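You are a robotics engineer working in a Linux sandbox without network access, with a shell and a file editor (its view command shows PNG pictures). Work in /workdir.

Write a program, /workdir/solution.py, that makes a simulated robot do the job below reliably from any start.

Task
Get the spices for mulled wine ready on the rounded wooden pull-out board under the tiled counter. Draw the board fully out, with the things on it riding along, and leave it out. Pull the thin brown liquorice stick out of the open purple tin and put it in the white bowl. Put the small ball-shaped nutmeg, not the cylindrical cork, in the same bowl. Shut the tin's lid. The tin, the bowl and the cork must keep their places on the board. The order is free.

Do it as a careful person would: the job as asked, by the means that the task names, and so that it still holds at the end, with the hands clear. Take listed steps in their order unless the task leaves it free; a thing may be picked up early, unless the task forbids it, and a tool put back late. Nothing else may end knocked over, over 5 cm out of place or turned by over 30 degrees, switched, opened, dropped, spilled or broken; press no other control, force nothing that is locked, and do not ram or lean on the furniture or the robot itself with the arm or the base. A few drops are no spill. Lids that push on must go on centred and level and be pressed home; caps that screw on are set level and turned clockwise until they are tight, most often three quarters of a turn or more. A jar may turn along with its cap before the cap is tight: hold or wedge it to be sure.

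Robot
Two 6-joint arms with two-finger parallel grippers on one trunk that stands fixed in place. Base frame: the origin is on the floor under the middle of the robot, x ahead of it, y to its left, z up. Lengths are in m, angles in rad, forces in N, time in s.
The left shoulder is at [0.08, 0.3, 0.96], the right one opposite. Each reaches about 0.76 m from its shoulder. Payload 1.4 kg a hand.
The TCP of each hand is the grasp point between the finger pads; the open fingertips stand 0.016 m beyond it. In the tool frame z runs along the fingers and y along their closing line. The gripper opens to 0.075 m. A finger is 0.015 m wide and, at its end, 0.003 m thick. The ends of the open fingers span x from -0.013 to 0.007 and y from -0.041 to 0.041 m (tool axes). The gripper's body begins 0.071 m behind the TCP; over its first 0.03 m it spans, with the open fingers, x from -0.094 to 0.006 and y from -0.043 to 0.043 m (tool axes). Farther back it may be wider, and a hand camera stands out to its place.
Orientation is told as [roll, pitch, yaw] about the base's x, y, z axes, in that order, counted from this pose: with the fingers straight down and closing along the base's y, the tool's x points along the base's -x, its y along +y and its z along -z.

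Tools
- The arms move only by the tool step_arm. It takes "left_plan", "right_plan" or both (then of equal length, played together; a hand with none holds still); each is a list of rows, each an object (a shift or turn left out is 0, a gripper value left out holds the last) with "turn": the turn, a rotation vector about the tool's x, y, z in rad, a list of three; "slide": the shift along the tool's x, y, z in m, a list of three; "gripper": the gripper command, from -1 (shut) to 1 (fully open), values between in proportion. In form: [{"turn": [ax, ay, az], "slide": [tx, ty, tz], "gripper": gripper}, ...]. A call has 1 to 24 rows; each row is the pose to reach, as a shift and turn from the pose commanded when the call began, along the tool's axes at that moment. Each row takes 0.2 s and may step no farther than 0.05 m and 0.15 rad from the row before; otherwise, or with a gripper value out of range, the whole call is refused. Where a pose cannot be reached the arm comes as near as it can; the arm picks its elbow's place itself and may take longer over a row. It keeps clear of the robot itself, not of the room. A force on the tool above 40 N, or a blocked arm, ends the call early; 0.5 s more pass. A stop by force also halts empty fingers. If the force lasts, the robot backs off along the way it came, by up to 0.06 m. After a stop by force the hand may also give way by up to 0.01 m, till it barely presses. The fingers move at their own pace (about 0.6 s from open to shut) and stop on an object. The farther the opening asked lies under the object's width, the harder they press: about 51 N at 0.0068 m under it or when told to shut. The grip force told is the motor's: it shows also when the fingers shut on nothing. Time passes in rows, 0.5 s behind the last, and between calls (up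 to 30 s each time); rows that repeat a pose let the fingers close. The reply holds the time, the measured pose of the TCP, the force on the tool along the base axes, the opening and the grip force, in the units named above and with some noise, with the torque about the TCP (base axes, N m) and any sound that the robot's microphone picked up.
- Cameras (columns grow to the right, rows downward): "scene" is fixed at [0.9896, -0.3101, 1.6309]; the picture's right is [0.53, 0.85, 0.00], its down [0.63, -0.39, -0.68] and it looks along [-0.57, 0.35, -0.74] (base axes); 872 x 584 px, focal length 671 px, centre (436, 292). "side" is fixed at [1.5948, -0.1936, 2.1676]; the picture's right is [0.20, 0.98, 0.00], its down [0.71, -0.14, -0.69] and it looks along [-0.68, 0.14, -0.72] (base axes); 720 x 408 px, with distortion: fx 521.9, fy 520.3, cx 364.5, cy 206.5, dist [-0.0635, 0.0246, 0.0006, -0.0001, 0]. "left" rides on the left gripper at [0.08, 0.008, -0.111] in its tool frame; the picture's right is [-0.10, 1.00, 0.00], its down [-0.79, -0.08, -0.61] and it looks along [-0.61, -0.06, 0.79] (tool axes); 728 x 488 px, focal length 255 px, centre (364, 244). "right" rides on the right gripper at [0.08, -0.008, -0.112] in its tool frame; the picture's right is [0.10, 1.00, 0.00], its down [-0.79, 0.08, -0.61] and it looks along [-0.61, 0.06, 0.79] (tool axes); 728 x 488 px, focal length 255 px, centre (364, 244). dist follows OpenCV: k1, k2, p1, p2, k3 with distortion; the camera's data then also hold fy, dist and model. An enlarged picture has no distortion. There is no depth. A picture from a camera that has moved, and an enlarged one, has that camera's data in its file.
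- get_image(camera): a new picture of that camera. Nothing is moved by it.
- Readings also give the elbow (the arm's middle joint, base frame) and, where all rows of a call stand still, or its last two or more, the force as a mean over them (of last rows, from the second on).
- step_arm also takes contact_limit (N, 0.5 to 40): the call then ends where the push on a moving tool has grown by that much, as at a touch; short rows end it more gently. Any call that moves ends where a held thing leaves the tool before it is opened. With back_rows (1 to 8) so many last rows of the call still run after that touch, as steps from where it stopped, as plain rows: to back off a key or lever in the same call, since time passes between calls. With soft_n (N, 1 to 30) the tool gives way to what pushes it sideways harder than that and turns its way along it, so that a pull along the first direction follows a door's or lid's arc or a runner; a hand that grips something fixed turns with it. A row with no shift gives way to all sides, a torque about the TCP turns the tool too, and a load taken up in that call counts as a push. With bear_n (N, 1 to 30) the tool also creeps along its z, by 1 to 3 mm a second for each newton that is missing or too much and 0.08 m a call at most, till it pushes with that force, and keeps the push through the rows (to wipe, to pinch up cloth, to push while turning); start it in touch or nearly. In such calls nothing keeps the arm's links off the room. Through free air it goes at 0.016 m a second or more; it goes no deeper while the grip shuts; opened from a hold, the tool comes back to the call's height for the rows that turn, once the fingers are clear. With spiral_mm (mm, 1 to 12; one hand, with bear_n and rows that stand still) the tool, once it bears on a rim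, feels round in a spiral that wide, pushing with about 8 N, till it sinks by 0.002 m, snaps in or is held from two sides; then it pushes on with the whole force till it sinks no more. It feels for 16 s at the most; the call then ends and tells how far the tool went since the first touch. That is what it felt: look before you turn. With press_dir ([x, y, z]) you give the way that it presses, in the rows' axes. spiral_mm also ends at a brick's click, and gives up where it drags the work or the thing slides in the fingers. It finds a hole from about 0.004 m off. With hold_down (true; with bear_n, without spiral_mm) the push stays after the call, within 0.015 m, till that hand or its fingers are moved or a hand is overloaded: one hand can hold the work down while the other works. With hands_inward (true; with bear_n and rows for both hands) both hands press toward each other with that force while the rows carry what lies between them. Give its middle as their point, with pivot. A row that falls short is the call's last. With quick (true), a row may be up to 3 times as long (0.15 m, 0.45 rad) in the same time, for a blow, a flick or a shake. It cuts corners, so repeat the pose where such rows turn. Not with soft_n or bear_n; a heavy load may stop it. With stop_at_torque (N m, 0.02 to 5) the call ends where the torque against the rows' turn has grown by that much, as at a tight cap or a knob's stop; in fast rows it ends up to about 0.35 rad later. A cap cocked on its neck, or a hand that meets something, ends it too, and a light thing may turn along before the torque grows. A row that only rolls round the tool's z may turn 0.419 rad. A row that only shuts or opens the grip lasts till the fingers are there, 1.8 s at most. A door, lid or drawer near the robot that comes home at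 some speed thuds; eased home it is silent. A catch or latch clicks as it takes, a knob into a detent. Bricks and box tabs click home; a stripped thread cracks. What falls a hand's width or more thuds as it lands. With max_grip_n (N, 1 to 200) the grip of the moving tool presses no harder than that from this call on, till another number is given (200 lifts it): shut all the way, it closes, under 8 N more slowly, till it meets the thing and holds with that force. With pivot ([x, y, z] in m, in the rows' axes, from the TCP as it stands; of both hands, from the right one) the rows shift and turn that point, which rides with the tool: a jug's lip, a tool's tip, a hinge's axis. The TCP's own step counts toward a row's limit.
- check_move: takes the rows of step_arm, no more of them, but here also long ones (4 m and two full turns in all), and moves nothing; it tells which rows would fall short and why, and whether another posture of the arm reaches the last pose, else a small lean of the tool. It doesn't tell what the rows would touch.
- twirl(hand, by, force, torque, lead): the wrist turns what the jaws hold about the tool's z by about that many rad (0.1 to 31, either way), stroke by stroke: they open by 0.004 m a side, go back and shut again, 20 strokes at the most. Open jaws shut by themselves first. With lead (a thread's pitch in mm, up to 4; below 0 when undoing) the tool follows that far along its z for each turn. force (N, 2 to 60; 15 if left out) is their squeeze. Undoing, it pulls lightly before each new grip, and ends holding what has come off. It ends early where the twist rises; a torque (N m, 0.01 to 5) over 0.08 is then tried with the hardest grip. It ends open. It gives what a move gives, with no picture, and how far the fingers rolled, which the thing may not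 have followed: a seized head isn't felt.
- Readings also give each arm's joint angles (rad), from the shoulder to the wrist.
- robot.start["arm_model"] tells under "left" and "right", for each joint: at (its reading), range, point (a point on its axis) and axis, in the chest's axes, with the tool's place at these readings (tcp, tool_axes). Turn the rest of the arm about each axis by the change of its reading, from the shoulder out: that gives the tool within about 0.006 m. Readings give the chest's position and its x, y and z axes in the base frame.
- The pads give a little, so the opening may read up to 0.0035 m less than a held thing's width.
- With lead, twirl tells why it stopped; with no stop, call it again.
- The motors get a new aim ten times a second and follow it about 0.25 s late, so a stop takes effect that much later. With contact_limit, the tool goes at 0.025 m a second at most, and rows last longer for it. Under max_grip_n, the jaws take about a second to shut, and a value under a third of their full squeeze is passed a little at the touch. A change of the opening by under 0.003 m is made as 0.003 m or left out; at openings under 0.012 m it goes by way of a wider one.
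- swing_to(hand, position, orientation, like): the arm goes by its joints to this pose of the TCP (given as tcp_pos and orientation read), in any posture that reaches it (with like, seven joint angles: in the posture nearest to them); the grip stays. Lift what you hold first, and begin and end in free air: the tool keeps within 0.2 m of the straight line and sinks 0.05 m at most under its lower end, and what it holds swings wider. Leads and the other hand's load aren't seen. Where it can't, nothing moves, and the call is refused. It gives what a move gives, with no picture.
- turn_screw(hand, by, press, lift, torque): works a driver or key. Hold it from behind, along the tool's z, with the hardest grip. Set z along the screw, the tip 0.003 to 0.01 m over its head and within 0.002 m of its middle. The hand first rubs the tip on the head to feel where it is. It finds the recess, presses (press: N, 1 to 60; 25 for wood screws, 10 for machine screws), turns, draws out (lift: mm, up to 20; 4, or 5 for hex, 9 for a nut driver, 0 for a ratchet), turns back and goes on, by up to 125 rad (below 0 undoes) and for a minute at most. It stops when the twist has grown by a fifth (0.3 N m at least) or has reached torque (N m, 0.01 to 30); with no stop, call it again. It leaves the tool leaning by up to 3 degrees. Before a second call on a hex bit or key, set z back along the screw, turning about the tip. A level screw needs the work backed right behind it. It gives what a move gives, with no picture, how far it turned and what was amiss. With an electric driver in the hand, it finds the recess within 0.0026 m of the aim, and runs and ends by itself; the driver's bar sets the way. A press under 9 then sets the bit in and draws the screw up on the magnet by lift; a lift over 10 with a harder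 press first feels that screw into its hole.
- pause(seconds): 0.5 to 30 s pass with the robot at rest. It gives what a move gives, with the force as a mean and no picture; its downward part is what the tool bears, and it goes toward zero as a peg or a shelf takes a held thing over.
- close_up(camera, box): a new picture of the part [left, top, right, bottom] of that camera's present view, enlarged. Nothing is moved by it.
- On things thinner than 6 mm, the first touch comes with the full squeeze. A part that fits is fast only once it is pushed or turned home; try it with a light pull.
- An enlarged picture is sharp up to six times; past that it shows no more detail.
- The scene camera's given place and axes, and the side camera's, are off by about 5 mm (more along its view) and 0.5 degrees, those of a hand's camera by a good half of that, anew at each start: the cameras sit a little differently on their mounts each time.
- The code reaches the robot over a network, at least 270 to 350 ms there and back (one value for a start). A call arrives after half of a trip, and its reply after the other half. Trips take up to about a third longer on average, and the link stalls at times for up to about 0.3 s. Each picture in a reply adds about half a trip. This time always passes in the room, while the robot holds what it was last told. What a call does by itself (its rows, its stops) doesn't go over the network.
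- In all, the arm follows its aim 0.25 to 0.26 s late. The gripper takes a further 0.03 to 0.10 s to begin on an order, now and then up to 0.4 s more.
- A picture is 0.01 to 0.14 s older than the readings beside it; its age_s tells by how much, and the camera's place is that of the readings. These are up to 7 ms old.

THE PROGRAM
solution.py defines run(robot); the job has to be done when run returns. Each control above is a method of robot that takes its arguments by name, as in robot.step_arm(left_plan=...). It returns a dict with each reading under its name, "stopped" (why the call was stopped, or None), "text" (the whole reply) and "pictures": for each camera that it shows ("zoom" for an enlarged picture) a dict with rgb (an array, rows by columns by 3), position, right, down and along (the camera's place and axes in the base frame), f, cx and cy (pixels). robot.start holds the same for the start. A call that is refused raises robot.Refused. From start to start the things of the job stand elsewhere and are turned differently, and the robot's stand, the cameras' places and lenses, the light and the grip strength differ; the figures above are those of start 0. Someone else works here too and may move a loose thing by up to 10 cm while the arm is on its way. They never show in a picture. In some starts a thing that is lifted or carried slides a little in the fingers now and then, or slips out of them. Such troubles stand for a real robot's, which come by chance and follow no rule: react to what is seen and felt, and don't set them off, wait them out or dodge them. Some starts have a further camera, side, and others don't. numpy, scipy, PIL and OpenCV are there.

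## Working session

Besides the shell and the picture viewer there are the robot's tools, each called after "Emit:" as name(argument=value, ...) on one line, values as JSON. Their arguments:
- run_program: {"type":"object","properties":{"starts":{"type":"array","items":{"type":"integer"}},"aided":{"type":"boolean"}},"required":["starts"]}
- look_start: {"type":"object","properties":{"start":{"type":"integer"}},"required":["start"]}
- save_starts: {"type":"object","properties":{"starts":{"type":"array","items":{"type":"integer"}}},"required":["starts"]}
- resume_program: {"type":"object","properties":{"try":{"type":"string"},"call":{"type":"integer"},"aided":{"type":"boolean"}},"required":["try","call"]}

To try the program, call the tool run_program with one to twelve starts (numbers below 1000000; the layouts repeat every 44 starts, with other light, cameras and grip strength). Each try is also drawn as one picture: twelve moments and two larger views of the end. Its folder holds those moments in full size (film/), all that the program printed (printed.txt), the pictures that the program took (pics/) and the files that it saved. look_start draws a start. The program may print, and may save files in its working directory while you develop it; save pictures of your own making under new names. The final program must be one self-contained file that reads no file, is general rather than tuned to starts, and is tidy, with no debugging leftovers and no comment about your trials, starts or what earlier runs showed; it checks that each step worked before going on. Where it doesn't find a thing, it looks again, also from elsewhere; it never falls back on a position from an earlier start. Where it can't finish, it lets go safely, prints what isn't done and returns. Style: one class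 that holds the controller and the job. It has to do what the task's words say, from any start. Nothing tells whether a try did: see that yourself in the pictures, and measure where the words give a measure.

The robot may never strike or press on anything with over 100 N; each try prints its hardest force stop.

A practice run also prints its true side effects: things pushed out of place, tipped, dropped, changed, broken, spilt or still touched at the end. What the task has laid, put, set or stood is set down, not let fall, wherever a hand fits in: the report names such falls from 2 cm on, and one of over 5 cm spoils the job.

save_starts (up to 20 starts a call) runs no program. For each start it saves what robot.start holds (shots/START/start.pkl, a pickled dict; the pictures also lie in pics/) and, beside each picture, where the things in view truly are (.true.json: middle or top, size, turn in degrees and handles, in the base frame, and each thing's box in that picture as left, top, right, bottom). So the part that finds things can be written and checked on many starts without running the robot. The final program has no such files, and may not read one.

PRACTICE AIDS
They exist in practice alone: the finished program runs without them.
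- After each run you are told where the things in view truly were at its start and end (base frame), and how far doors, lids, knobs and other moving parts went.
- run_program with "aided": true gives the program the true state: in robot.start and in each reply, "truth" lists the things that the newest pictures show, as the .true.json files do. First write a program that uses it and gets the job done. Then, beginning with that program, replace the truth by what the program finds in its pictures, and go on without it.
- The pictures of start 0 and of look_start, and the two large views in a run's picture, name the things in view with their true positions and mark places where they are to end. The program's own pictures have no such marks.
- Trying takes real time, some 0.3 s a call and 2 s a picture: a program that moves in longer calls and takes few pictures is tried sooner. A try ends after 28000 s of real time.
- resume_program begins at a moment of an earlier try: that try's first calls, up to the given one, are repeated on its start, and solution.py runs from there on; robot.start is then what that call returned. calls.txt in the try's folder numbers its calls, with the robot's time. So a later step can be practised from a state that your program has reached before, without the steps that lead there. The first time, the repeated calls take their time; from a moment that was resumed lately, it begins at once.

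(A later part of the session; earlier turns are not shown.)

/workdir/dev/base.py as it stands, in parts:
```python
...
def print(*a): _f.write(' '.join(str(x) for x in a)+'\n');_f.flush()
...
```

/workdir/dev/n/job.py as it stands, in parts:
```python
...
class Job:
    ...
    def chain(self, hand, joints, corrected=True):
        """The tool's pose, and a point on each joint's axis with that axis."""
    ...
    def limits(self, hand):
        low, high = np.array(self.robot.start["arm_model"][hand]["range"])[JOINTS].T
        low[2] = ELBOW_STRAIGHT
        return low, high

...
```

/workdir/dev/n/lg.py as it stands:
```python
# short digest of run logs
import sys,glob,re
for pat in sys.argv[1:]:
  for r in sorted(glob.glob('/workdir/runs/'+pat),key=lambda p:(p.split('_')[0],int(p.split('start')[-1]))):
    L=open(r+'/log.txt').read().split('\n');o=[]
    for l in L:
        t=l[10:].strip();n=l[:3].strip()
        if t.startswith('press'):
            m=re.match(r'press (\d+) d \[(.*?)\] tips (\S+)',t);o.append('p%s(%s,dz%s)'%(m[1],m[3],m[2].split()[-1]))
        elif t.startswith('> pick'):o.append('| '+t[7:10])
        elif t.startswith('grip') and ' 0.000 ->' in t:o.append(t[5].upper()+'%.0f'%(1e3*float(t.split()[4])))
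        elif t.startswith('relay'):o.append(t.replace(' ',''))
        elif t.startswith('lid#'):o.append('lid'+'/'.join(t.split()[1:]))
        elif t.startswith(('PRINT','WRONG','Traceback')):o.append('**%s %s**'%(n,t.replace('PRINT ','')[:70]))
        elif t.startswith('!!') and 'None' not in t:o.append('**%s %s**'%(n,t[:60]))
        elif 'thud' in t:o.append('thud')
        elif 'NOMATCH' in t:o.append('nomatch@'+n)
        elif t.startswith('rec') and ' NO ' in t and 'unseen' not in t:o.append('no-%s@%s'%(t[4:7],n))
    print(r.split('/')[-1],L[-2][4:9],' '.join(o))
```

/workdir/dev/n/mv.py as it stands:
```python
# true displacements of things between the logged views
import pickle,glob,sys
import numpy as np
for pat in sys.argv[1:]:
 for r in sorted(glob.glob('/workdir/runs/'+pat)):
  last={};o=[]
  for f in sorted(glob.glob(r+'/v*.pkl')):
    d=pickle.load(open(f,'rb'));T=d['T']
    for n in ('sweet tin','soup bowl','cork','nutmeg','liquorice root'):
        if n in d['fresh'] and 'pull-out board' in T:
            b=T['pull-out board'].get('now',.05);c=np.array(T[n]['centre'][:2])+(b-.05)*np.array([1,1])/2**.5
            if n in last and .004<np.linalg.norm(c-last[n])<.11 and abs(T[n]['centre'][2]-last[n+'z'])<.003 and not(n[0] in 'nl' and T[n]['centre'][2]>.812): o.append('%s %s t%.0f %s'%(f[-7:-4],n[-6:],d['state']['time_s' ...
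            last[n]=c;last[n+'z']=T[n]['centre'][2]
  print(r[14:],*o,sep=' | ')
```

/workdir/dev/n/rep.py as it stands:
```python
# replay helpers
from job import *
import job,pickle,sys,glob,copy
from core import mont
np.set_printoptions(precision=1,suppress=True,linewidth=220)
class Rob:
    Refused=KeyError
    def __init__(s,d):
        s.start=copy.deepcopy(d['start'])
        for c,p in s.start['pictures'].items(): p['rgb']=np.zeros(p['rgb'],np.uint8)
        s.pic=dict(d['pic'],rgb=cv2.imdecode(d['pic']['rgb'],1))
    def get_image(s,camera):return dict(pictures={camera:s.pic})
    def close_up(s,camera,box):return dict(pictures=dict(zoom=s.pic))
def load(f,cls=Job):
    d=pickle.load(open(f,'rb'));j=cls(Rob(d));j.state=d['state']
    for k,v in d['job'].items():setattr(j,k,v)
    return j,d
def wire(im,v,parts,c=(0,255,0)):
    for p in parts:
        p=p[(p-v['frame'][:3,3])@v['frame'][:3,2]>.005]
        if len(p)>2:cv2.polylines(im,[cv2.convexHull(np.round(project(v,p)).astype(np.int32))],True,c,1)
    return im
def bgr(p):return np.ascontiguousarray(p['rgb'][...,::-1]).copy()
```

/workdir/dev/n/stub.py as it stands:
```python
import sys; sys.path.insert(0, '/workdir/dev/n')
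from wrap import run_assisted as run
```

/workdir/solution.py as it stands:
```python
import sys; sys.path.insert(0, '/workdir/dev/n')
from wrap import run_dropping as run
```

```bash
cd /workdir/dev/n; cp stub.py ../../solution.py; python3 lg.py '030_*' | cut -c1-900; python3 mv.py '030_*'; awk '$1>=60 && $1<=135' /workdir/runs/030_start55/log.txt | cut -c1-190
```

```text
030_start44 516.9 R29 | sti p2(800.2,dz-10.) L9 relay4 **75 DROP stick from 151** **77 the left arm was stopped: the thing left the tool** lid110/110.0 R0 thud p3(870.5,dz-4.) lid0/-0.0 | nut p2(800.7,dz-7.5) R18 **122 DROP nutmeg from 134** **124 the right arm was stopped: the thing left the tool** no-nut@129 no-nut@130 | nut p2(794.8,dz-11.2) R17 no-sti@160 | sti p2(795.6,dz-9.5) L0 **180 the left hand doesn't hold the stick** | sti p2(794.9,dz-10.6) L9 relay11 | sti p2(799.5,dz-9.7) R0 **232 the right hand doesn't hold the stick** | sti p2(799.7,dz-5.2) R9 lid0/-0.0 **273 Done.**
030_start47 360.3 no-nut@5 R30 | sti p2(803.9,dz-4.6) L9 **74 DROP stick from 86** **77 the left hand doesn't hold the stick** | sti no-sti@90 p2(803.8,dz-8.4) L9 relay10 lid110/110.0 R0 thud p3(870.5,dz-1.6) lid0/-0.0 | nut p2(797.9,dz-13.2) R23 **154 DROP nutmeg from 20** **156 the right arm was stopped: the thing left the tool** no-sti@171 no-sti@175 | sti p2(798.3,dz-17.3) R9 lid0/-0.0 **219 Done.**
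030_start48 341.3 R34 | sti p2(801.5,dz-10.2) L9 relay19 **77 DROP stick from 34** **79 the left arm was stopped: the thing left the tool** lid110/110.0 R0 thud p3(870.7,dz-2.7) lid0/-0.0 | nut p2(799.5,dz-6.9) R22 **122 DROP nutmeg from 66** **124 the right arm was stopped: the thing left the tool** | nut p2(799.4,dz-14.3) R22 no-sti@163 | sti p2(800.9,dz-13.4) R9 lid0/-0.0 **205 Done.**
030_start50 280.1 no-cor@15 no-nut@15 R32 | sti p2(805.1,dz-3.2) L9 relay19 **79 DROP stick from 70** **81 the left arm was stopped: the thing left the tool** lid110/110.0 R0 thud p3(873.4,dz-0.4) lid0/-0.0 no-nut@105 no-nut@106 | nut p2(801.1,dz-4.1) R18 **121 DROP nutmeg from 135** **123 the right arm was stopped: the thing left the tool** | sti nomatch@137 p2(805.3,dz0.) R9 lid0/-0.0 **169 Done.**
030_start52 411.4 no-nut@6 R35 | sti p2(802.6,dz-19.2) L9 **76 DROP stick from 31** **78 the left arm was stopped: the thing left the tool** | sti p2(802.2,dz-11.5) L9 relay19 lid110/110.0 R0 thud p3(876.2,dz-1.6) lid0/-0.0 | nut p2(800.8,dz-5.2) R21 **159 DROP nutmeg from 100** **161 the right arm was stopped: the thing left the tool** | nut p2(799.9,dz-5.5) R16 no-sti@197 | sti p2(802.7,dz0.) R9 lid0/-0.0 **241 Done.**
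030_start55  1978 **5 WRONG nutmeg** R29 | sti p2(804.0,dz-14.7) R9 **74 DROP stick from 172** **76 the right arm was stopped: the thing left the tool** lid110/109.9 R0 p3(891.0,dz-1.7) lidUNSEEN/110.0 lidUNSEEN/110.0 lidUNSEEN/110.0 lidUNSEEN/110.0 no-nut@108 no-nut@112 no-nut@115 nomatch@118 no-nut@118 nomatch@124 no-nut@124 nomatch@127 no-nut@127 nomatch@131 **131 WRONG nutmeg** | nut nomatch@138 nomatch@141 nomatch@144 nomatch@146 nomatch@148 nomatch@151 **155 the right camera doesn't make out the tin** no-nut@156 no-nut@160 no-nut@163 nomatch@166 no-nut@166 nomatch@175 no-nut@175 nomatch@179 no-nut@179 nomatch@182 **182 WRONG nutmeg** | nut nomatch@189 nomatch@192 nomatch@196 nomatch@198 nomatch@200 nomatch@203 **207 the right camera doesn't make out the tin** no-nut@208 no-nut@212 nomatch@214 no-nut@214 nomatch@217 no-nut@217 nomatch@224 no-nut@224 nomatch@226 no-nut@226 nomatch@23
030_start56 412.0 R30 | sti p2(804.9,dz-3.4) L9 **69 DROP stick from 92** **71 the left arm was stopped: the thing left the tool** | sti p2(805.5,dz-10.5) L9 relay-1 lid110/110.0 R0 thud p3(870.8,dz-2.9) lid0/110.0 | nut p2(799.0,dz-13.9) R21 **155 DROP nutmeg from 74** **157 the right arm was stopped: the thing left the tool** | sti p2(800.0,dz-4.1) L9 relay12 | sti p2(799.3,dz-7.1) R9 nomatch@226 lid0/-0.0 **234 Done.**
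030_start58 293.4 R28 | sti p2(805.1,dz-6.8) L9 relay17 **80 DROP stick from 126** **82 the left arm was stopped: the thing left the tool** no-sti@88 lid110/110.0 R0 thud p3(868.1,dz-6.4) lid0/-0.0 | nut p2(796.0,dz-8.9) R19 **129 DROP nutmeg from 124** **131 the right arm was stopped: the thing left the tool** | sti p2(795.7,dz-6.3) R9 lid0/-0.0 **179 Done.**
030_start59 308.9 no-nut@6 R30 | sti p2(799.6,dz-10.6) L9 relay13 **75 DROP stick from 179** **77 the left arm was stopped: the thing left the tool** no-sti@82 lid110/110.0 R0 p3(868.4,dz-5.5) lid0/-0.0 | nut p2(799.0,dz-13.7) R22 **131 DROP nutmeg from 82** **133 the right arm was stopped: the thing left the tool** no-sti@139 | sti p2(800.6,dz-12.3) R9 lid0/-0.0 **179 Done.**
030_start61  2401 R29 | sti p2(802.9,dz-15.8) L9 relay5 **79 DROP stick from 123** **81 the left arm was stopped: the thing left the tool** lid110/110.0 R0 thud p3(880.5,dz-1.1) lid0/-0.0 | nut p2(806.8,dz-0.2) R0 **122 the right hand doesn't hold the nutmeg** no-nut@127 no-nut@128 no-nut@131 no-nut@133 no-nut@136 no-nut@143 no-nut@148 no-nut@152 no-nut@159 no-nut@162 no-nut@165 no-nut@172 no-nut@174 no-nut@178 no-nut@185 no-nut@188 no-nut@191 no-nut@197 no-nut@200 no-nut@203 **203 the nutmeg is nowhere to be seen** no-nut@209 no-nut@210 no-nut@213 no-nut@216 no-nut@219 no-nut@228 no-nut@231 no-nut@234 no-nut@241 no-nut@243 no-nut@246 no-nut@253 no-nut@255 no-nut@259 no-nut@265 no-nut@268 no-nut@273 no-nut@279 no-nut@281 no-nut@284 **284 the nutmeg is nowhere to be seen** no-nut@290 no-nut@291 no-nut@294 no-nut@297 no-nut@300 no-nut@307 no-nut@309 no-nut@312 no-nut@320 no-nut@324 no-nut@
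030_start44 | 018 nutmeg t241 [ -5. -77.] | 029 e root t346 [-1. -4.] | 037 e root t457 [57. 53.]
030_start47 | 012 e root t129 [-16.  13.] | 016 et tin t174 [-17.  14.]
030_start48 | 020 nutmeg t221 [-7.  3.]
030_start50
030_start52 | 013 e root t134 [-11.   9.] | 016 et tin t176 [-3.  4.]
030_start55 | 013 nutmeg t181 [-4. -4.]
030_start56 | 011 e root t120 [ 0. 14.] | 031 p bowl t344 [ 10. -11.] | 031 nutmeg t344 [ 10. -11.] | 036 p bowl t405 [-3. 10.] | 036 nutmeg t405 [-4.  9.]
030_start58
030_start59
030_start61 | 019 nutmeg t224 [-10. -18.]
 60  94.2   look#9 right 207/228 OK d [2.2 6.2 0.4] [ 1.4 -0.4  0.1] err [-0.6  0.3  0.2  3.7 -0.2 -1.9] [16.4 -1.9 -1.1]
 60  94.2     rec stick tin nears:0.56 tin:0.56 boa:0.00 err [0. 1. 0.] dyaw 1 
 67 105.6   press 2 d [  1.2   1.  -14.7] tips 804.0 F [0.  1.1 5.2]
 68 107.7   grip right 0.000 -> 0.0090 F [2.3 1.9 4. ]
 68 107.7   grasp miss [ 0.4  3.  -0.1] [-0.5  0.  -0. ]
 70 111.2  > put_down right
 70 111.2   bowlplan right 14
 74 121.4   PRINT DROP stick from 172
 76 124.5  PRINT the right arm was stopped: the thing left the tool
 76 124.5  > back_off
 77 125.8   grip right 0.020 -> 0.0199 F [-0.8  0.  -0.7]
 78 127.6  > locate stick
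 81 132.1   look#10 scene 83/95 True dtin [1.5 1.3] off [ 5.1 -7.7]
 81 132.1     rec stick bowl tin:0.14 bow:0.54 boa:0.29 err [ 5. -1.  6.] dyaw -4 
 81 132.1  > shut_lid
 82 132.1   lid#11 110 109.9
 87 143.3   look#12 right 178/254 OK d [-0.8 -4.8 -0.1] [-0.8  0.3 -0.9] err [-0.8  0.3 -0.1  4.8  0.5 -1.4] [16.2 -1.4 -1.9]
 88 145.2   grip right 0.000 -> 0.0000 F [1.  0.4 0.9]
 92 156.3   travel right gap 40 (ends 44 40) miss [25.5 10.9 51. ]
 99 171.7   press 3 d [ 3.5  2.3 -1.7] tips 891.0 F [-0.1 -0.5  4.6]
100 173.7  > shut_lid
104 181.4   lid#13 UNSEEN 110.0
104 181.4  > shut_lid
105 181.4   lid#14 UNSEEN 110.0
105 181.4  > shut_lid
106 181.4   lid#15 UNSEEN 110.0
106 181.4  > shut_lid
107 181.4   lid#16 UNSEEN 110.0
107 181.4  > let_go
107 181.4  > locate nutmeg
108 181.4   look#17 scene 82/96 True dtin [0. 0.] off [71.8  2.9]
108 181.4     rec nutmeg NO nearn:0.00  
109 181.4   look#18 side 66/133 False dtin [0. 0.] off [71.8  2.9]
112 219.3   look#19 right 97/171 OK d [ 0.7 -1.7 -0.3] [-0.2  0.  -0.2] err [-0.7  0.3 -0.1  4.9  0.8 -1.2] [17.5 -3.1 -2. ]
112 219.3     rec nutmeg NO nearn:0.00  
115 223.3   look#20 right 87/152 OK d [1.2 0.1 0.3] [ 0.1 -0.2  0. ] err [-0.6  0.4 -0.3  4.8  0.8 -1.1] [17.9 -3.7 -2.3]
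115 223.3     rec nutmeg NO nearn:0.00  
118 228.2   look#21 right 77/145 NOMATCH d [0. 0. 0.] [-0.  0. -0.] err [-0.6  0.4 -0.3  4.8  0.8 -1.1] [17.9 -3.7 -2.3]
118 228.2     rec nutmeg NO nearn:0.00  
124 241.1   look#22 left 44/163 NOMATCH d [0. 0. 0.] [-0. -0.  0.] err [0. 0. 0. 0. 0. 0.] [0. 0. 0.]
124 241.1     rec nutmeg NO nearn:0.00  
127 246.5   look#23 left 39/136 NOMATCH d [0. 0. 0.] [-0. -0. -0.] err [0. 0. 0. 0. 0. 0.] [0. 0. 0.]
127 246.5     rec nutmeg NO nearn:0.00  
129 253.2   travel left gap 57 (ends 76 57) miss [-1.  -0.3 13. ]
131 254.4   look#24 left 29/143 NOMATCH d [0. 0. 0.] [-0. -0.  0.] err [0. 0. 0. 0. 0. 0.] [0. 0. 0.]
131 254.4     rec nutmeg board nearn:0.26 nearc:0.00 tin:0.24 boa:0.30 err [-35. -20.   1.] 
131 254.4   WRONG nutmeg
131 254.4  > pick nutmeg
131 254.4   plan right nutmeg board 12 tilt 21
131 254.4   bowlplan right 8
131 254.4   plan left nutmeg board 11 tilt 22
131 254.4   bowlplan left -9
```

View /workdir/runs/030_start55/film.png

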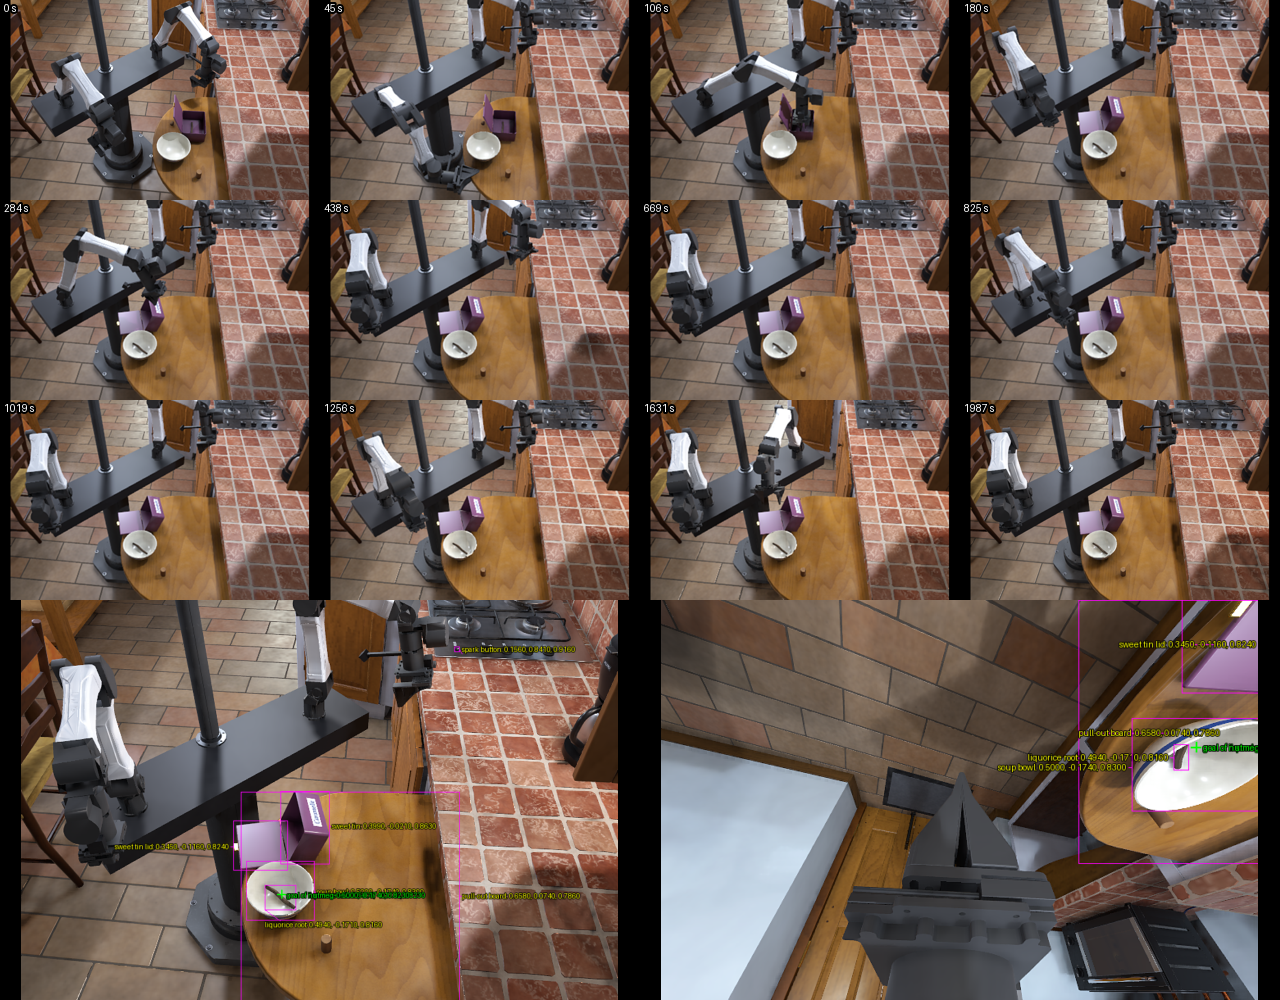

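```bash
cd /workdir/dev/n; ls /workdir/runs/030_start55/path0[89]*; sed -n 86,101p /workdir/runs/030_start55/calls.txt; python3 - <<'EOF'
from rep import *
np.set_printoptions(precision=2)
j,d=load('/workdir/runs/030_start55/v012.pkl')
p=pickle.load(open('/workdir/runs/030_start55/path092.pkl','rb'))
for k,v in p['job'].items():setattr(j,k,v)
print(p['q0']);T,P,_=j.chain('right',p['path'])
for q,t,pp in zip(p['path'][::2],T[::2],P[::2]):print(q,t[:3,3],'elbow',pp[2],'wrist',pp[3],pp[4])
print(p['path'][-1],j.limits('right'))
EOF
cat > ../../solution.py <<'EOF'
def run(robot):
    s=robot.start
    print(s['text'])
    r=robot.close_up(camera='scene',box=[250,130,600,365])
EOF
```

```text
/workdir/runs/030_start55/path080.pkl
/workdir/runs/030_start55/path085.pkl
/workdir/runs/030_start55/path092.pkl
86 143.3 s step_arm
87 143.6 s get_image
88 145.2 s step_arm
89 149.2 s step_arm
90 151.6 s step_arm
91 154.1 s step_arm
92 156.3 s step_arm
93 158.2 s step_arm
94 159.8 s step_arm
95 161.3 s step_arm
96 163.7 s step_arm
97 166.4 s step_arm
98 168.8 s step_arm
99 171.7 s step_arm
100 173.7 s step_arm
101 177.3 s step_arm
[0.63 0.7  0.9  1.17 1.58 0.04]
[0.64 0.68 0.95 1.16 1.56 0.07] [ 0.44 -0.03  0.96] elbow [ 0.23 -0.19  1.16] wrist [ 0.43 -0.05  1.21] [ 0.48 -0.01  1.15]
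[0.65 0.63 1.02 1.09 1.53 0.12] [ 0.44 -0.02  0.97] elbow [ 0.22 -0.2   1.17] wrist [ 0.42 -0.05  1.21] [ 0.47 -0.01  1.15]
[0.66 0.57 1.05 0.97 1.5  0.15] [ 0.45 -0.    1.  ] elbow [ 0.21 -0.2   1.18] wrist [ 0.4  -0.06  1.23] [ 0.46 -0.01  1.18]
[0.66 0.5  1.06 0.82 1.47 0.16] [0.47 0.02 1.04] elbow [ 0.19 -0.21  1.19] wrist [ 0.39 -0.07  1.25] [ 0.45 -0.02  1.22]
[0.65 0.42 1.06 0.64 1.44 0.16] [0.49 0.04 1.1 ] elbow [ 0.18 -0.22  1.2 ] wrist [ 0.37 -0.08  1.28] [ 0.44 -0.03  1.27]
[0.64 0.34 1.08 0.45 1.41 0.14] [0.5  0.04 1.17] elbow [ 0.17 -0.24  1.21] wrist [ 0.35 -0.1   1.3 ] [ 0.42 -0.05  1.31]
[0.62 0.25 1.12 0.26 1.39 0.11] [0.5  0.04 1.24] elbow [ 0.15 -0.25  1.21] wrist [ 0.34 -0.12  1.32] [ 0.4  -0.07  1.35]
[0.6  0.16 1.21 0.09 1.37 0.07] [0.5  0.02 1.29] elbow [ 0.13 -0.27  1.22] wrist [ 0.32 -0.14  1.33] [ 0.38 -0.1   1.37]
[ 0.58  0.07  1.35 -0.05  1.35  0.02] [0.49 0.   1.3 ] elbow [ 0.11 -0.28  1.22] wrist [ 0.31 -0.15  1.32] [ 0.37 -0.12  1.36]
[ 0.55 -0.02  1.56 -0.15  1.33 -0.03] [ 0.49 -0.02  1.27] elbow [ 0.09 -0.29  1.22] wrist [ 0.3  -0.17  1.29] [ 0.36 -0.13  1.34]
[ 0.52 -0.11  1.86 -0.19  1.31 -0.09] [ 0.48 -0.04  1.18] elbow [ 0.07 -0.31  1.22] wrist [ 0.29 -0.18  1.24] [ 0.36 -0.15  1.27]
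[ 0.48 -0.21  2.26 -0.17  1.29 -0.15] [ 0.43 -0.08  1.02] elbow [ 0.05 -0.32  1.22] wrist [ 0.27 -0.21  1.15] [ 0.34 -0.17  1.16]
[ 0.46 -0.25  2.5  -0.13  1.28 -0.18] (array([-2.58, -1.54,  0.28, -1.54,  0.03, -2.06]), array([3.02, 2.06, 3.05, 1.54, 3.11, 2.06]))
```

Emit:
resume_program(try="030_start55", call=91)

```text
start 55: the program ran to its end; ended at 155 s after 1 calls; force stops 0; side effects: none; picture: runs/031_start55/film.png
truly, at the start (base frame, m): pull-out board middle [0.763, 0.179, 0.786], slid to 0.05 (shut 0.0, open 0.2); liquorice root middle [0.566, 0.091, 0.809], turned -45.0 degrees; soup bowl middle [0.605, -0.068, 0.83], turned -45.0 degrees; nutmeg middle [0.476, 0.043, 0.809], turned 128.0 degrees; sweet tin lid middle [0.515, 0.04, 0.918], turned to 110.0 degrees (shut 0.0, open 110.0); sweet tin middle [0.57, 0.095, 0.832], turned 135.0 degrees; cork middle [0.761, -0.068, 0.821], turned -45.0 degrees
truly, at the end (base frame, m): pull-out board middle [0.657, 0.073, 0.786], slid to 0.1999 (shut 0.0, open 0.2); liquorice root middle [0.494, -0.172, 0.816], turned -168.0 degrees; soup bowl middle [0.499, -0.174, 0.83], turned -45.0 degrees; nutmeg middle [0.37, -0.063, 0.809], turned 128.0 degrees; sweet tin lid middle [0.411, -0.065, 0.918], turned to 109.9 degrees (shut 0.0, open 110.0); sweet tin middle [0.465, -0.01, 0.832], turned 135.0 degrees; cork middle [0.655, -0.174, 0.821], turned -45.0 degrees; spark button middle [0.156, 0.841, 0.916], slid to -0.0 (shut 0.0, open 0.004)
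truly, parts that move: pull-out board slides from 0 (shut) to 200 (open) mm: 50 at the start, 50 to 200 on the way, 199.9 at the end; sweet tin lid turns from 0 (shut) to 110 (open) degrees: 110 at the start, 109.9 to 110 on the way, 109.9 at the end; spark button slides from 0 (shut) to 4 (open) mm: -0 at the start, -0 to -0 on the way, -0 at the end
time_s: 154.1
left_tcp_pos: [0.2831, 0.4357, 0.9814]
left_orientation: [0.002, -0.239, 0.546]
left_force: [0.2, 0.0, -0.3]
left_torque: [0.01, 0.01, 0.02]
left_gripper_width: 0.0749
left_grasp_force: 0.1
left_joint angles: [-0.545, -0.096, 0.0, 1.897, 1.101, 1.574, 0.002]
left_elbow: [0.055, 0.297, 1.2229]
right_tcp_pos: [0.4417, -0.0476, 1.1169]
right_orientation: [-0.52, -1.412, 1.301]
right_force: [2.4, 2.0, -0.3]
right_torque: [0.01, 0.02, -0.01]
right_gripper_width: 0.0
right_grasp_force: 46.1
right_joint angles: [0.496, -0.159, 0.0, 2.077, -0.202, 1.293, -0.119]
right_elbow: [0.041, -0.3101, 1.2209]
right joints allow a turn about the tool's z of: [2.094, -1.92]
chest position: [0.0002, -0.0, 0.9601]
chest axes: [[1.0, 0.0, 0.0], [0.0, 1.0, 0.0], [0.0, 0.0, 1.0]]
```

Emit:
resume_program(try="030_start55", call=92)

```text
start 55: the program ran to its end; ended at 157 s after 1 calls; force stops 0; side effects: sweet tin lid is still touched; picture: runs/032_start55/film.png
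truly, at the start (base frame, m): pull-out board middle [0.763, 0.179, 0.786], slid to 0.05 (shut 0.0, open 0.2); liquorice root middle [0.566, 0.091, 0.809], turned -45.0 degrees; soup bowl middle [0.605, -0.068, 0.83], turned -45.0 degrees; nutmeg middle [0.476, 0.043, 0.809], turned 128.0 degrees; sweet tin lid middle [0.515, 0.04, 0.918], turned to 110.0 degrees (shut 0.0, open 110.0); sweet tin middle [0.57, 0.095, 0.832], turned 135.0 degrees; cork middle [0.761, -0.068, 0.821], turned -45.0 degrees
truly, at the end (base frame, m): pull-out board middle [0.657, 0.073, 0.786], slid to 0.1999 (shut 0.0, open 0.2); liquorice root middle [0.494, -0.171, 0.816], turned -168.0 degrees; soup bowl middle [0.499, -0.174, 0.83], turned -45.0 degrees; nutmeg middle [0.37, -0.063, 0.809], turned 128.0 degrees; sweet tin lid middle [0.403, -0.073, 0.915], turned to 110.0 degrees (shut 0.0, open 110.0); sweet tin middle [0.463, -0.012, 0.837], turned 135.0 degrees; cork middle [0.655, -0.174, 0.821], turned -45.0 degrees; spark button middle [0.156, 0.841, 0.916], slid to -0.0 (shut 0.0, open 0.004)
truly, parts that move: pull-out board slides from 0 (shut) to 200 (open) mm: 50 at the start, 50 to 199.9 on the way, 199.9 at the end; sweet tin lid turns from 0 (shut) to 110 (open) degrees: 110 at the start, 109.9 to 110 on the way, 110 at the end; spark button slides from 0 (shut) to 4 (open) mm: -0 at the start, -0 to -0 on the way, -0 at the end
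time_s: 156.3
left_tcp_pos: [0.2831, 0.4358, 0.9814]
left_orientation: [0.002, -0.239, 0.546]
left_force: [0.1, -0.1, -0.3]
left_torque: [0.01, 0.01, 0.02]
left_gripper_width: 0.0749
left_grasp_force: 0.1
left_joint angles: [-0.545, -0.096, 0.0, 1.897, 1.101, 1.574, 0.002]
left_elbow: [0.055, 0.297, 1.2229]
right_tcp_pos: [0.3869, -0.0933, 1.0]
right_orientation: [-0.195, -1.225, 0.981]
right_force: [-1.1, -0.6, 6.7]
right_torque: [-0.02, 0.09, -0.05]
right_gripper_width: 0.0
right_grasp_force: 46.1
right_joint angles: [0.456, -0.295, 0.0, 2.471, -0.251, 1.272, -0.178]
right_elbow: [0.009, -0.3251, 1.2129]
right joints allow a turn about the tool's z of: [2.269, -1.92]
chest position: [0.0001, -0.0, 0.9601]
chest axes: [[1.0, 0.0, 0.0002], [0.0, 1.0, 0.0], [-0.0002, 0.0, 1.0]]
```

```bash
cd /workdir; ls; ls dev/n; ls runs | tail -30; wc -l dev/n/job.py; cat dev/n/stub.py; cat dev/n/wrap.py
```

```text
dev
pics
runs
shots
solution.py
start0
__pycache__
cache
core.py
dims.py
e.py
e1.py
e10.py
e11.py
e12.py
e2.py
e3.py
e4.py
e5.py
e6.py
e7.py
e8.py
e9.py
ed.py
ev.pkl
ev.py
ev2.py
ev3.py
ev4.py
ev5.py
ev6.py
ev7.py
ev8.py
ev_job.pkl
ev_job_v6.pkl
fg.py
fg2.py
fg3.py
hq.pkl
hq.py
hq.txt
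hq2.py
job.py
job_v0.py
job_v1.py
job_v2.py
job_v3.py
job_v4.py
job_v5.py
job_v6.py
job_v7.py
lg.py
mv.py
o1.txt
o2.txt
prep.py
q1.py
q2.py
q3.py
q4.py
q5.py
q6.py
rep.py
s1.py
s2.py
s3.py
s4.py
s5.py
s6.py
sh.py
sh2.py
snap.py
stub.py
t1.py
t10.py
t11.py
t12.py
t1b.py
t2.py
t3.py
t4.py
t5.py
t6.py
t7.py
t8.py
t9.py
var.py
wrap.py
025_start30
025_start31
025_start7
026_start16
027_start16
028_start16
029_start16
029_start45
029_start46
029_start49
029_start53
029_start54
029_start57
029_start60
029_start66
029_start69
029_start71
029_start72
030_start44
030_start47
030_start48
030_start50
030_start52
030_start55
030_start56
030_start58
030_start59
030_start61
031_start55
032_start55
1162 dev/n/job.py
import sys; sys.path.insert(0, '/workdir/dev/n')
from wrap import run_assisted as run
# practice wrapper: logs what job.py does, saves views for replay
import sys,pickle,copy,time,traceback,builtins
import numpy as np, cv2
import job
from job import *
np.set_printoptions(precision=1,suppress=True,linewidth=200)
NAMES={'stick':'liquorice root','nutmeg':'nutmeg'}
class Proxy:
    def __init__(s,r): s.r=r;s.start=r.start;s.Refused=r.Refused;s.T={};s.n=0;s.note(r.start)
    def note(s,o):
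        s.fresh=set()
        tr=o.get('truth') or []
        tr=tr['things'] if isinstance(tr,dict) else tr
        for t in tr: s.T[t['name']]=t;s.fresh.add(t['name'])
        if o.get('pictures'): s.pics=o['pictures']
    def __getattr__(s,k):
        f=getattr(s.r,k)
        def g(**a):
            o=f(**a);s.n+=1;s.note(o);return o
        return g
class Logged(Job):
    def __init__(s,r):
        s.f=open('log.txt','w',buffering=1);s.k=0;s.depth=0;Job.__init__(s,Proxy(r));job.print=lambda *a:(s.log('PRINT',*a),builtins.print(*a))
    def log(s,*a): print('%3d %5.1f'%(s.robot.n,s.state['time_s']),' '*s.depth,*a,file=s.f)
    def off(s):
        T=s.robot.T
        return np.r_[s.frames['tin'][:2,3]-T['sweet tin']['centre'][:2],0] if 'sweet tin' in T and 'tin' in s.frames else np.zeros(3)
    def step(s,hand,rows,**o):
        Job.step(s,hand,rows,**o);st=s.state
        x=[l[:200] for l in st['text'].split('\n') if 'heard' in l or 'reach' in l or 'short' in l]
        if st['stopped'] or x: s.log('!!',hand,st['stopped'],x,'F',np.array(st[hand+'_force']))
    def grip(s,hand,o,force=200):
        Job.grip(s,hand,o,force);s.log('grip',hand,'%.3f -> %.4f'%(o,s.opening(hand)),'F',np.array(s.state[hand+'_force']))
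    def slide(s,hand,*tools,**k):
        Job.slide(s,hand,*tools,**k);m=(s.tool(hand)-tools[-1])[:3,3]*1e3
        if s.verbose:s.log('slide miss',m,'F',np.array(s.state[hand+'_force']))
    verbose=False
    def travel(s,hand,goal):
        q0=s.joints(hand);rec=[];pl=s.play;s.play=lambda h,p,pc:(rec.append(p),pl(h,p,pc))
        try:Job.travel(s,hand,goal)
        finally: del s.play
        pickle.dump(dict(hand=hand,q0=q0,path=rec[0],job={k:getattr(s,k) for k in('error','frames','things','lid','held')},opening=s.opening(hand)),open('path%03d.pkl'%s.robot.n,'wb'))
        g=s.clearance(hand,rec[0],s.opening(hand));m=(s.tool(hand)-s.chain(hand,goal)[0])[:3,3]*1e3
        if s.held or g.min()<.025 or norm(m)>12:s.log('travel',hand,'gap %.0f (ends %.0f %.0f)'%(g.min()*1e3,g[0]*1e3,g[-1]*1e3),'miss',m)
    def align(s,*a):
        r=Job.align(s,*a);s.al=r;return r
    def picture(s,camera,around=None):
        before=copy.deepcopy({k:getattr(s,k) for k in('camera_shift','error','doubt','frames','things','whereabouts','lid','held','working')})
        v=Job.picture(s,camera,around);p=s.robot.pics;p=dict(p.get('zoom') or p[camera]);p['rgb']=cv2.imencode('.png',p['rgb'])[1]
        s.k+=1;v['id']=s.k
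        pickle.dump(dict(camera=camera,around=around,pic=p,job=before,state={k:x for k,x in s.state.items() if k!='pictures'},T=s.robot.T,fresh=s.robot.fresh,caller=[f.name for f in traceback.extract_stack() if f.filename.endswith('job.py')],
            start={k:({c:{a:(b if a!='rgb' else b.shape) for a,b in q.items()} for c,q in x.items()} if k=='pictures' else x) for k,x in s.robot.start.items()}),open('v%03d.pkl'%s.k,'wb'))
        return v
    def look(s,camera,around=None):
        t=s.tool(camera) if camera in HANDS else s.frames['tin'].copy()
        v=Job.look(s,camera,around)
        if camera in HANDS:
            n=s.tool(camera);s.log('look#%d'%s.k,camera,'%d/%d'%s.al[2:],'OK' if v['matched'] else 'NOMATCH','d',(n-t)[:3,3]*1e3,np.degrees(turn_vector(n@inv(t))),'err',np.degrees(s.error[camera][:6]),s.error[camera][6:]*1e3)
        else:s.log('look#%d'%s.k,camera,'%d/%d'%s.al[2:],v is not None,'dtin',(s.frames['tin']-t)[:2,3]*1e3,'off',s.off()[:2]*1e3)
        return v
    def press(s,hand,force):
        a=s.tool(hand);Job.press(s,hand,force);b=s.tool(hand)
        s.log('press',force,'d',(b-a)[:3,3]*1e3,'tips %.1f'%(1e3*apply(b,np.vstack(finger_blocks(s.opening(hand))[:2]))[:,2].min()),'F',np.array(s.state[hand+'_force']))
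    def hover(s,hand,name):
        s.route=Job.hover(s,hand,name);return s.route
    def check_hold(s,hand):
        if getattr(s,'route',None) is not None:
            s.log('grasp miss',(inv(s.route[3])@s.tool(hand))[:3,3]*1e3,np.degrees(turn_vector(inv(s.route[3])@s.tool(hand))));s.route=None
        Job.check_hold(s,hand)
    def recognise(s,view,name):
        s.sr=[];r=Job.recognise(s,view,name);T=s.robot.T;t=T.get(NAMES.get(name,name));e=''
        if r and t:
            f=s.things[name];e='err %s'%((f[:3,3]-t['centre']-s.off())*1e3).round()+(' dyaw %.0f'%((np.degrees(np.arctan2(f[1,0],f[0,0]))-t['yaw']+90)%180-90) if name=='stick' else '')
        s.log('  rec',name,s.whereabouts[name] if r else 'NO',' '.join(s.sr),e,'' if NAMES.get(name,name) in s.robot.fresh else '(unseen)');return r
    def search(s,view,name,where,near=None):
        sc,f=Job.search(s,view,name,where,near);s.sr.append('%s:%.2f'%(where[:3] if near is None else 'near'+name[0],sc));return sc,f
    def xsearch(s,view,name,where,near=None):
        sc,f=Job.search(s,view,name,where,near);T=s.robot.T;t=T.get(NAMES.get(name)) or next((x for k,x in T.items() if name in k),None)
        e=''
        if t: e='err %s'%((f[:3,3]-t['centre']-s.off())*1e3)+(' dyaw %.0f'%((np.degrees(np.arctan2(f[1,0],f[0,0]))-t['yaw']+90)%180-90) if name=='stick' else '')
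        s.log('  search' if near is None else '  near',name,where,'%.2f'%sc,e or (f[:3,3]*1e3).round());return sc,f
    def see_lid(s):
        a=Job.see_lid(s);s.log('lid#%d'%s.k,round(np.degrees(s.lid)) if a else 'UNSEEN',s.robot.T.get('sweet tin lid',{}).get('now'));return a
    def pull(s,*a):
        r=Job.pull(s,*a);s.log('pull',r,'room %.3f'%a[2],'F',np.array(s.state['right_force']));return r
    def ride(s,g):
        r=Job.ride(s,g);s.log('ride#%d'%s.k,r*1e3,g*1e3,s.robot.T.get('pull-out board',{}).get('now'));return r
    def plan_grasp(s,hand,name,frame,where):
        r=Job.plan_grasp(s,hand,name,frame,where)
        if not s.quiet:s.log('plan',hand,name,where,'%.0f'%(r[0]*1e3),'' if r[1] is None else 'tilt %.0f'%np.degrees(np.arccos(-r[1][-1][2,2])))
        return r
    quiet=False
    def plan_relay(s,*a):
        s.quiet=True;r=Job.plan_relay(s,*a);s.quiet=False;s.log('relay %.0f'%(r[0]*1e3));return r
    def plan_into_bowl(s,*a):
        r=Job.plan_into_bowl(s,*a);s.log('bowlplan',a[0],'%.0f'%(r[0]*1e3));return r
def traced(n):
    def f(s,*a):
        s.log('>',n,*[x for x in a if isinstance(x,str)]);s.depth+=1
        try:return getattr(Job,n)(s,*a)
        finally:s.depth-=1
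    setattr(Logged,n,f)
for n in 'draw_board pick put_down locate shut_lid back_off let_go'.split():traced(n)
def run(robot):
    j=Logged(robot);t=time.process_time()
    try:j.run()
    except Exception:
        j.log(traceback.format_exc());raise
    j.log('cpu %.0f'%(time.process_time()-t))

class Assisted(Logged):
    """practice only: wrong detections are replaced by the truth; extra pictures are taken"""
    def true(s,name):
        tn=NAMES.get(name,name)
        if tn not in s.robot.fresh: return None
        t=s.robot.T[tn];f=pose(np.array(t['centre'])+s.off())
        f=f@turn(Z,np.radians(t['yaw'])) if name=='stick' else f@turn(Y,np.pi/2*(name=='cork'))
        p=f[:3,3];w='bowl' if norm((p-s.frames['bowl'][:3,3])[:2])<.055 else 'tin' if (np.abs((inv(s.frames['tin'])@f)[:2,3])<TIN_HALF).all() else 'board'
        return f,w
    def recognise(s,view,name):
        r=Logged.recognise(s,view,name);t=s.true(name)
        if r and t is not None and not(norm((inv(t[0])@s.things[name])[:3,3]*[.4 if name=='stick' else 1,1,.3])<(.03 if t[1]=='bowl' else .02) and s.whereabouts[name]==t[1]):
            s.log('WRONG',name)
        return r
def run_assisted(robot):
    j=Assisted(robot);t=time.process_time()
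    try:j.run()
    except Exception:
        j.log(traceback.format_exc());raise
    j.log('cpu %.0f'%(time.process_time()-t))

class Dropper(Assisted):
    """practice only: the fingers open once or twice on the way, to try the recovery"""
    def __init__(s,r):
        Assisted.__init__(s,r);g=np.random.default_rng(int(abs(sum(r.start['left_force']+r.start['right_torque']))*1e4))
        s.due={'stick':g.integers(1,8),'nutmeg':g.integers(1,7)}
    def step(s,hand,rows,**o):
        if s.held and 'slide' in rows[0] and len(rows)>1:
            n=s.held[0];s.due[n]-=1
            if s.due[n]==0:
                Assisted.step(s,hand,rows[:max(1,len(rows)//2)],**o)
                s.log('PRINT DROP',n,'from %.0f'%((s.tool(hand)[2,3]-.8)*1e3))
                Job.step(s,hand,[{'gripper':2*(s.opening(hand)+.012)/.075-1}]);Job.step(s,hand,[{'gripper':-1}],max_grip_n=25)
                s.state['stopped']='the thing left the tool';return
        Assisted.step(s,hand,rows,**o)
def run_dropping(robot):
    j=Dropper(robot);t=time.process_time()
    try:j.run()
    except Exception:
        j.log(traceback.format_exc());raise
    j.log('cpu %.0f'%(time.process_time()-t))
```

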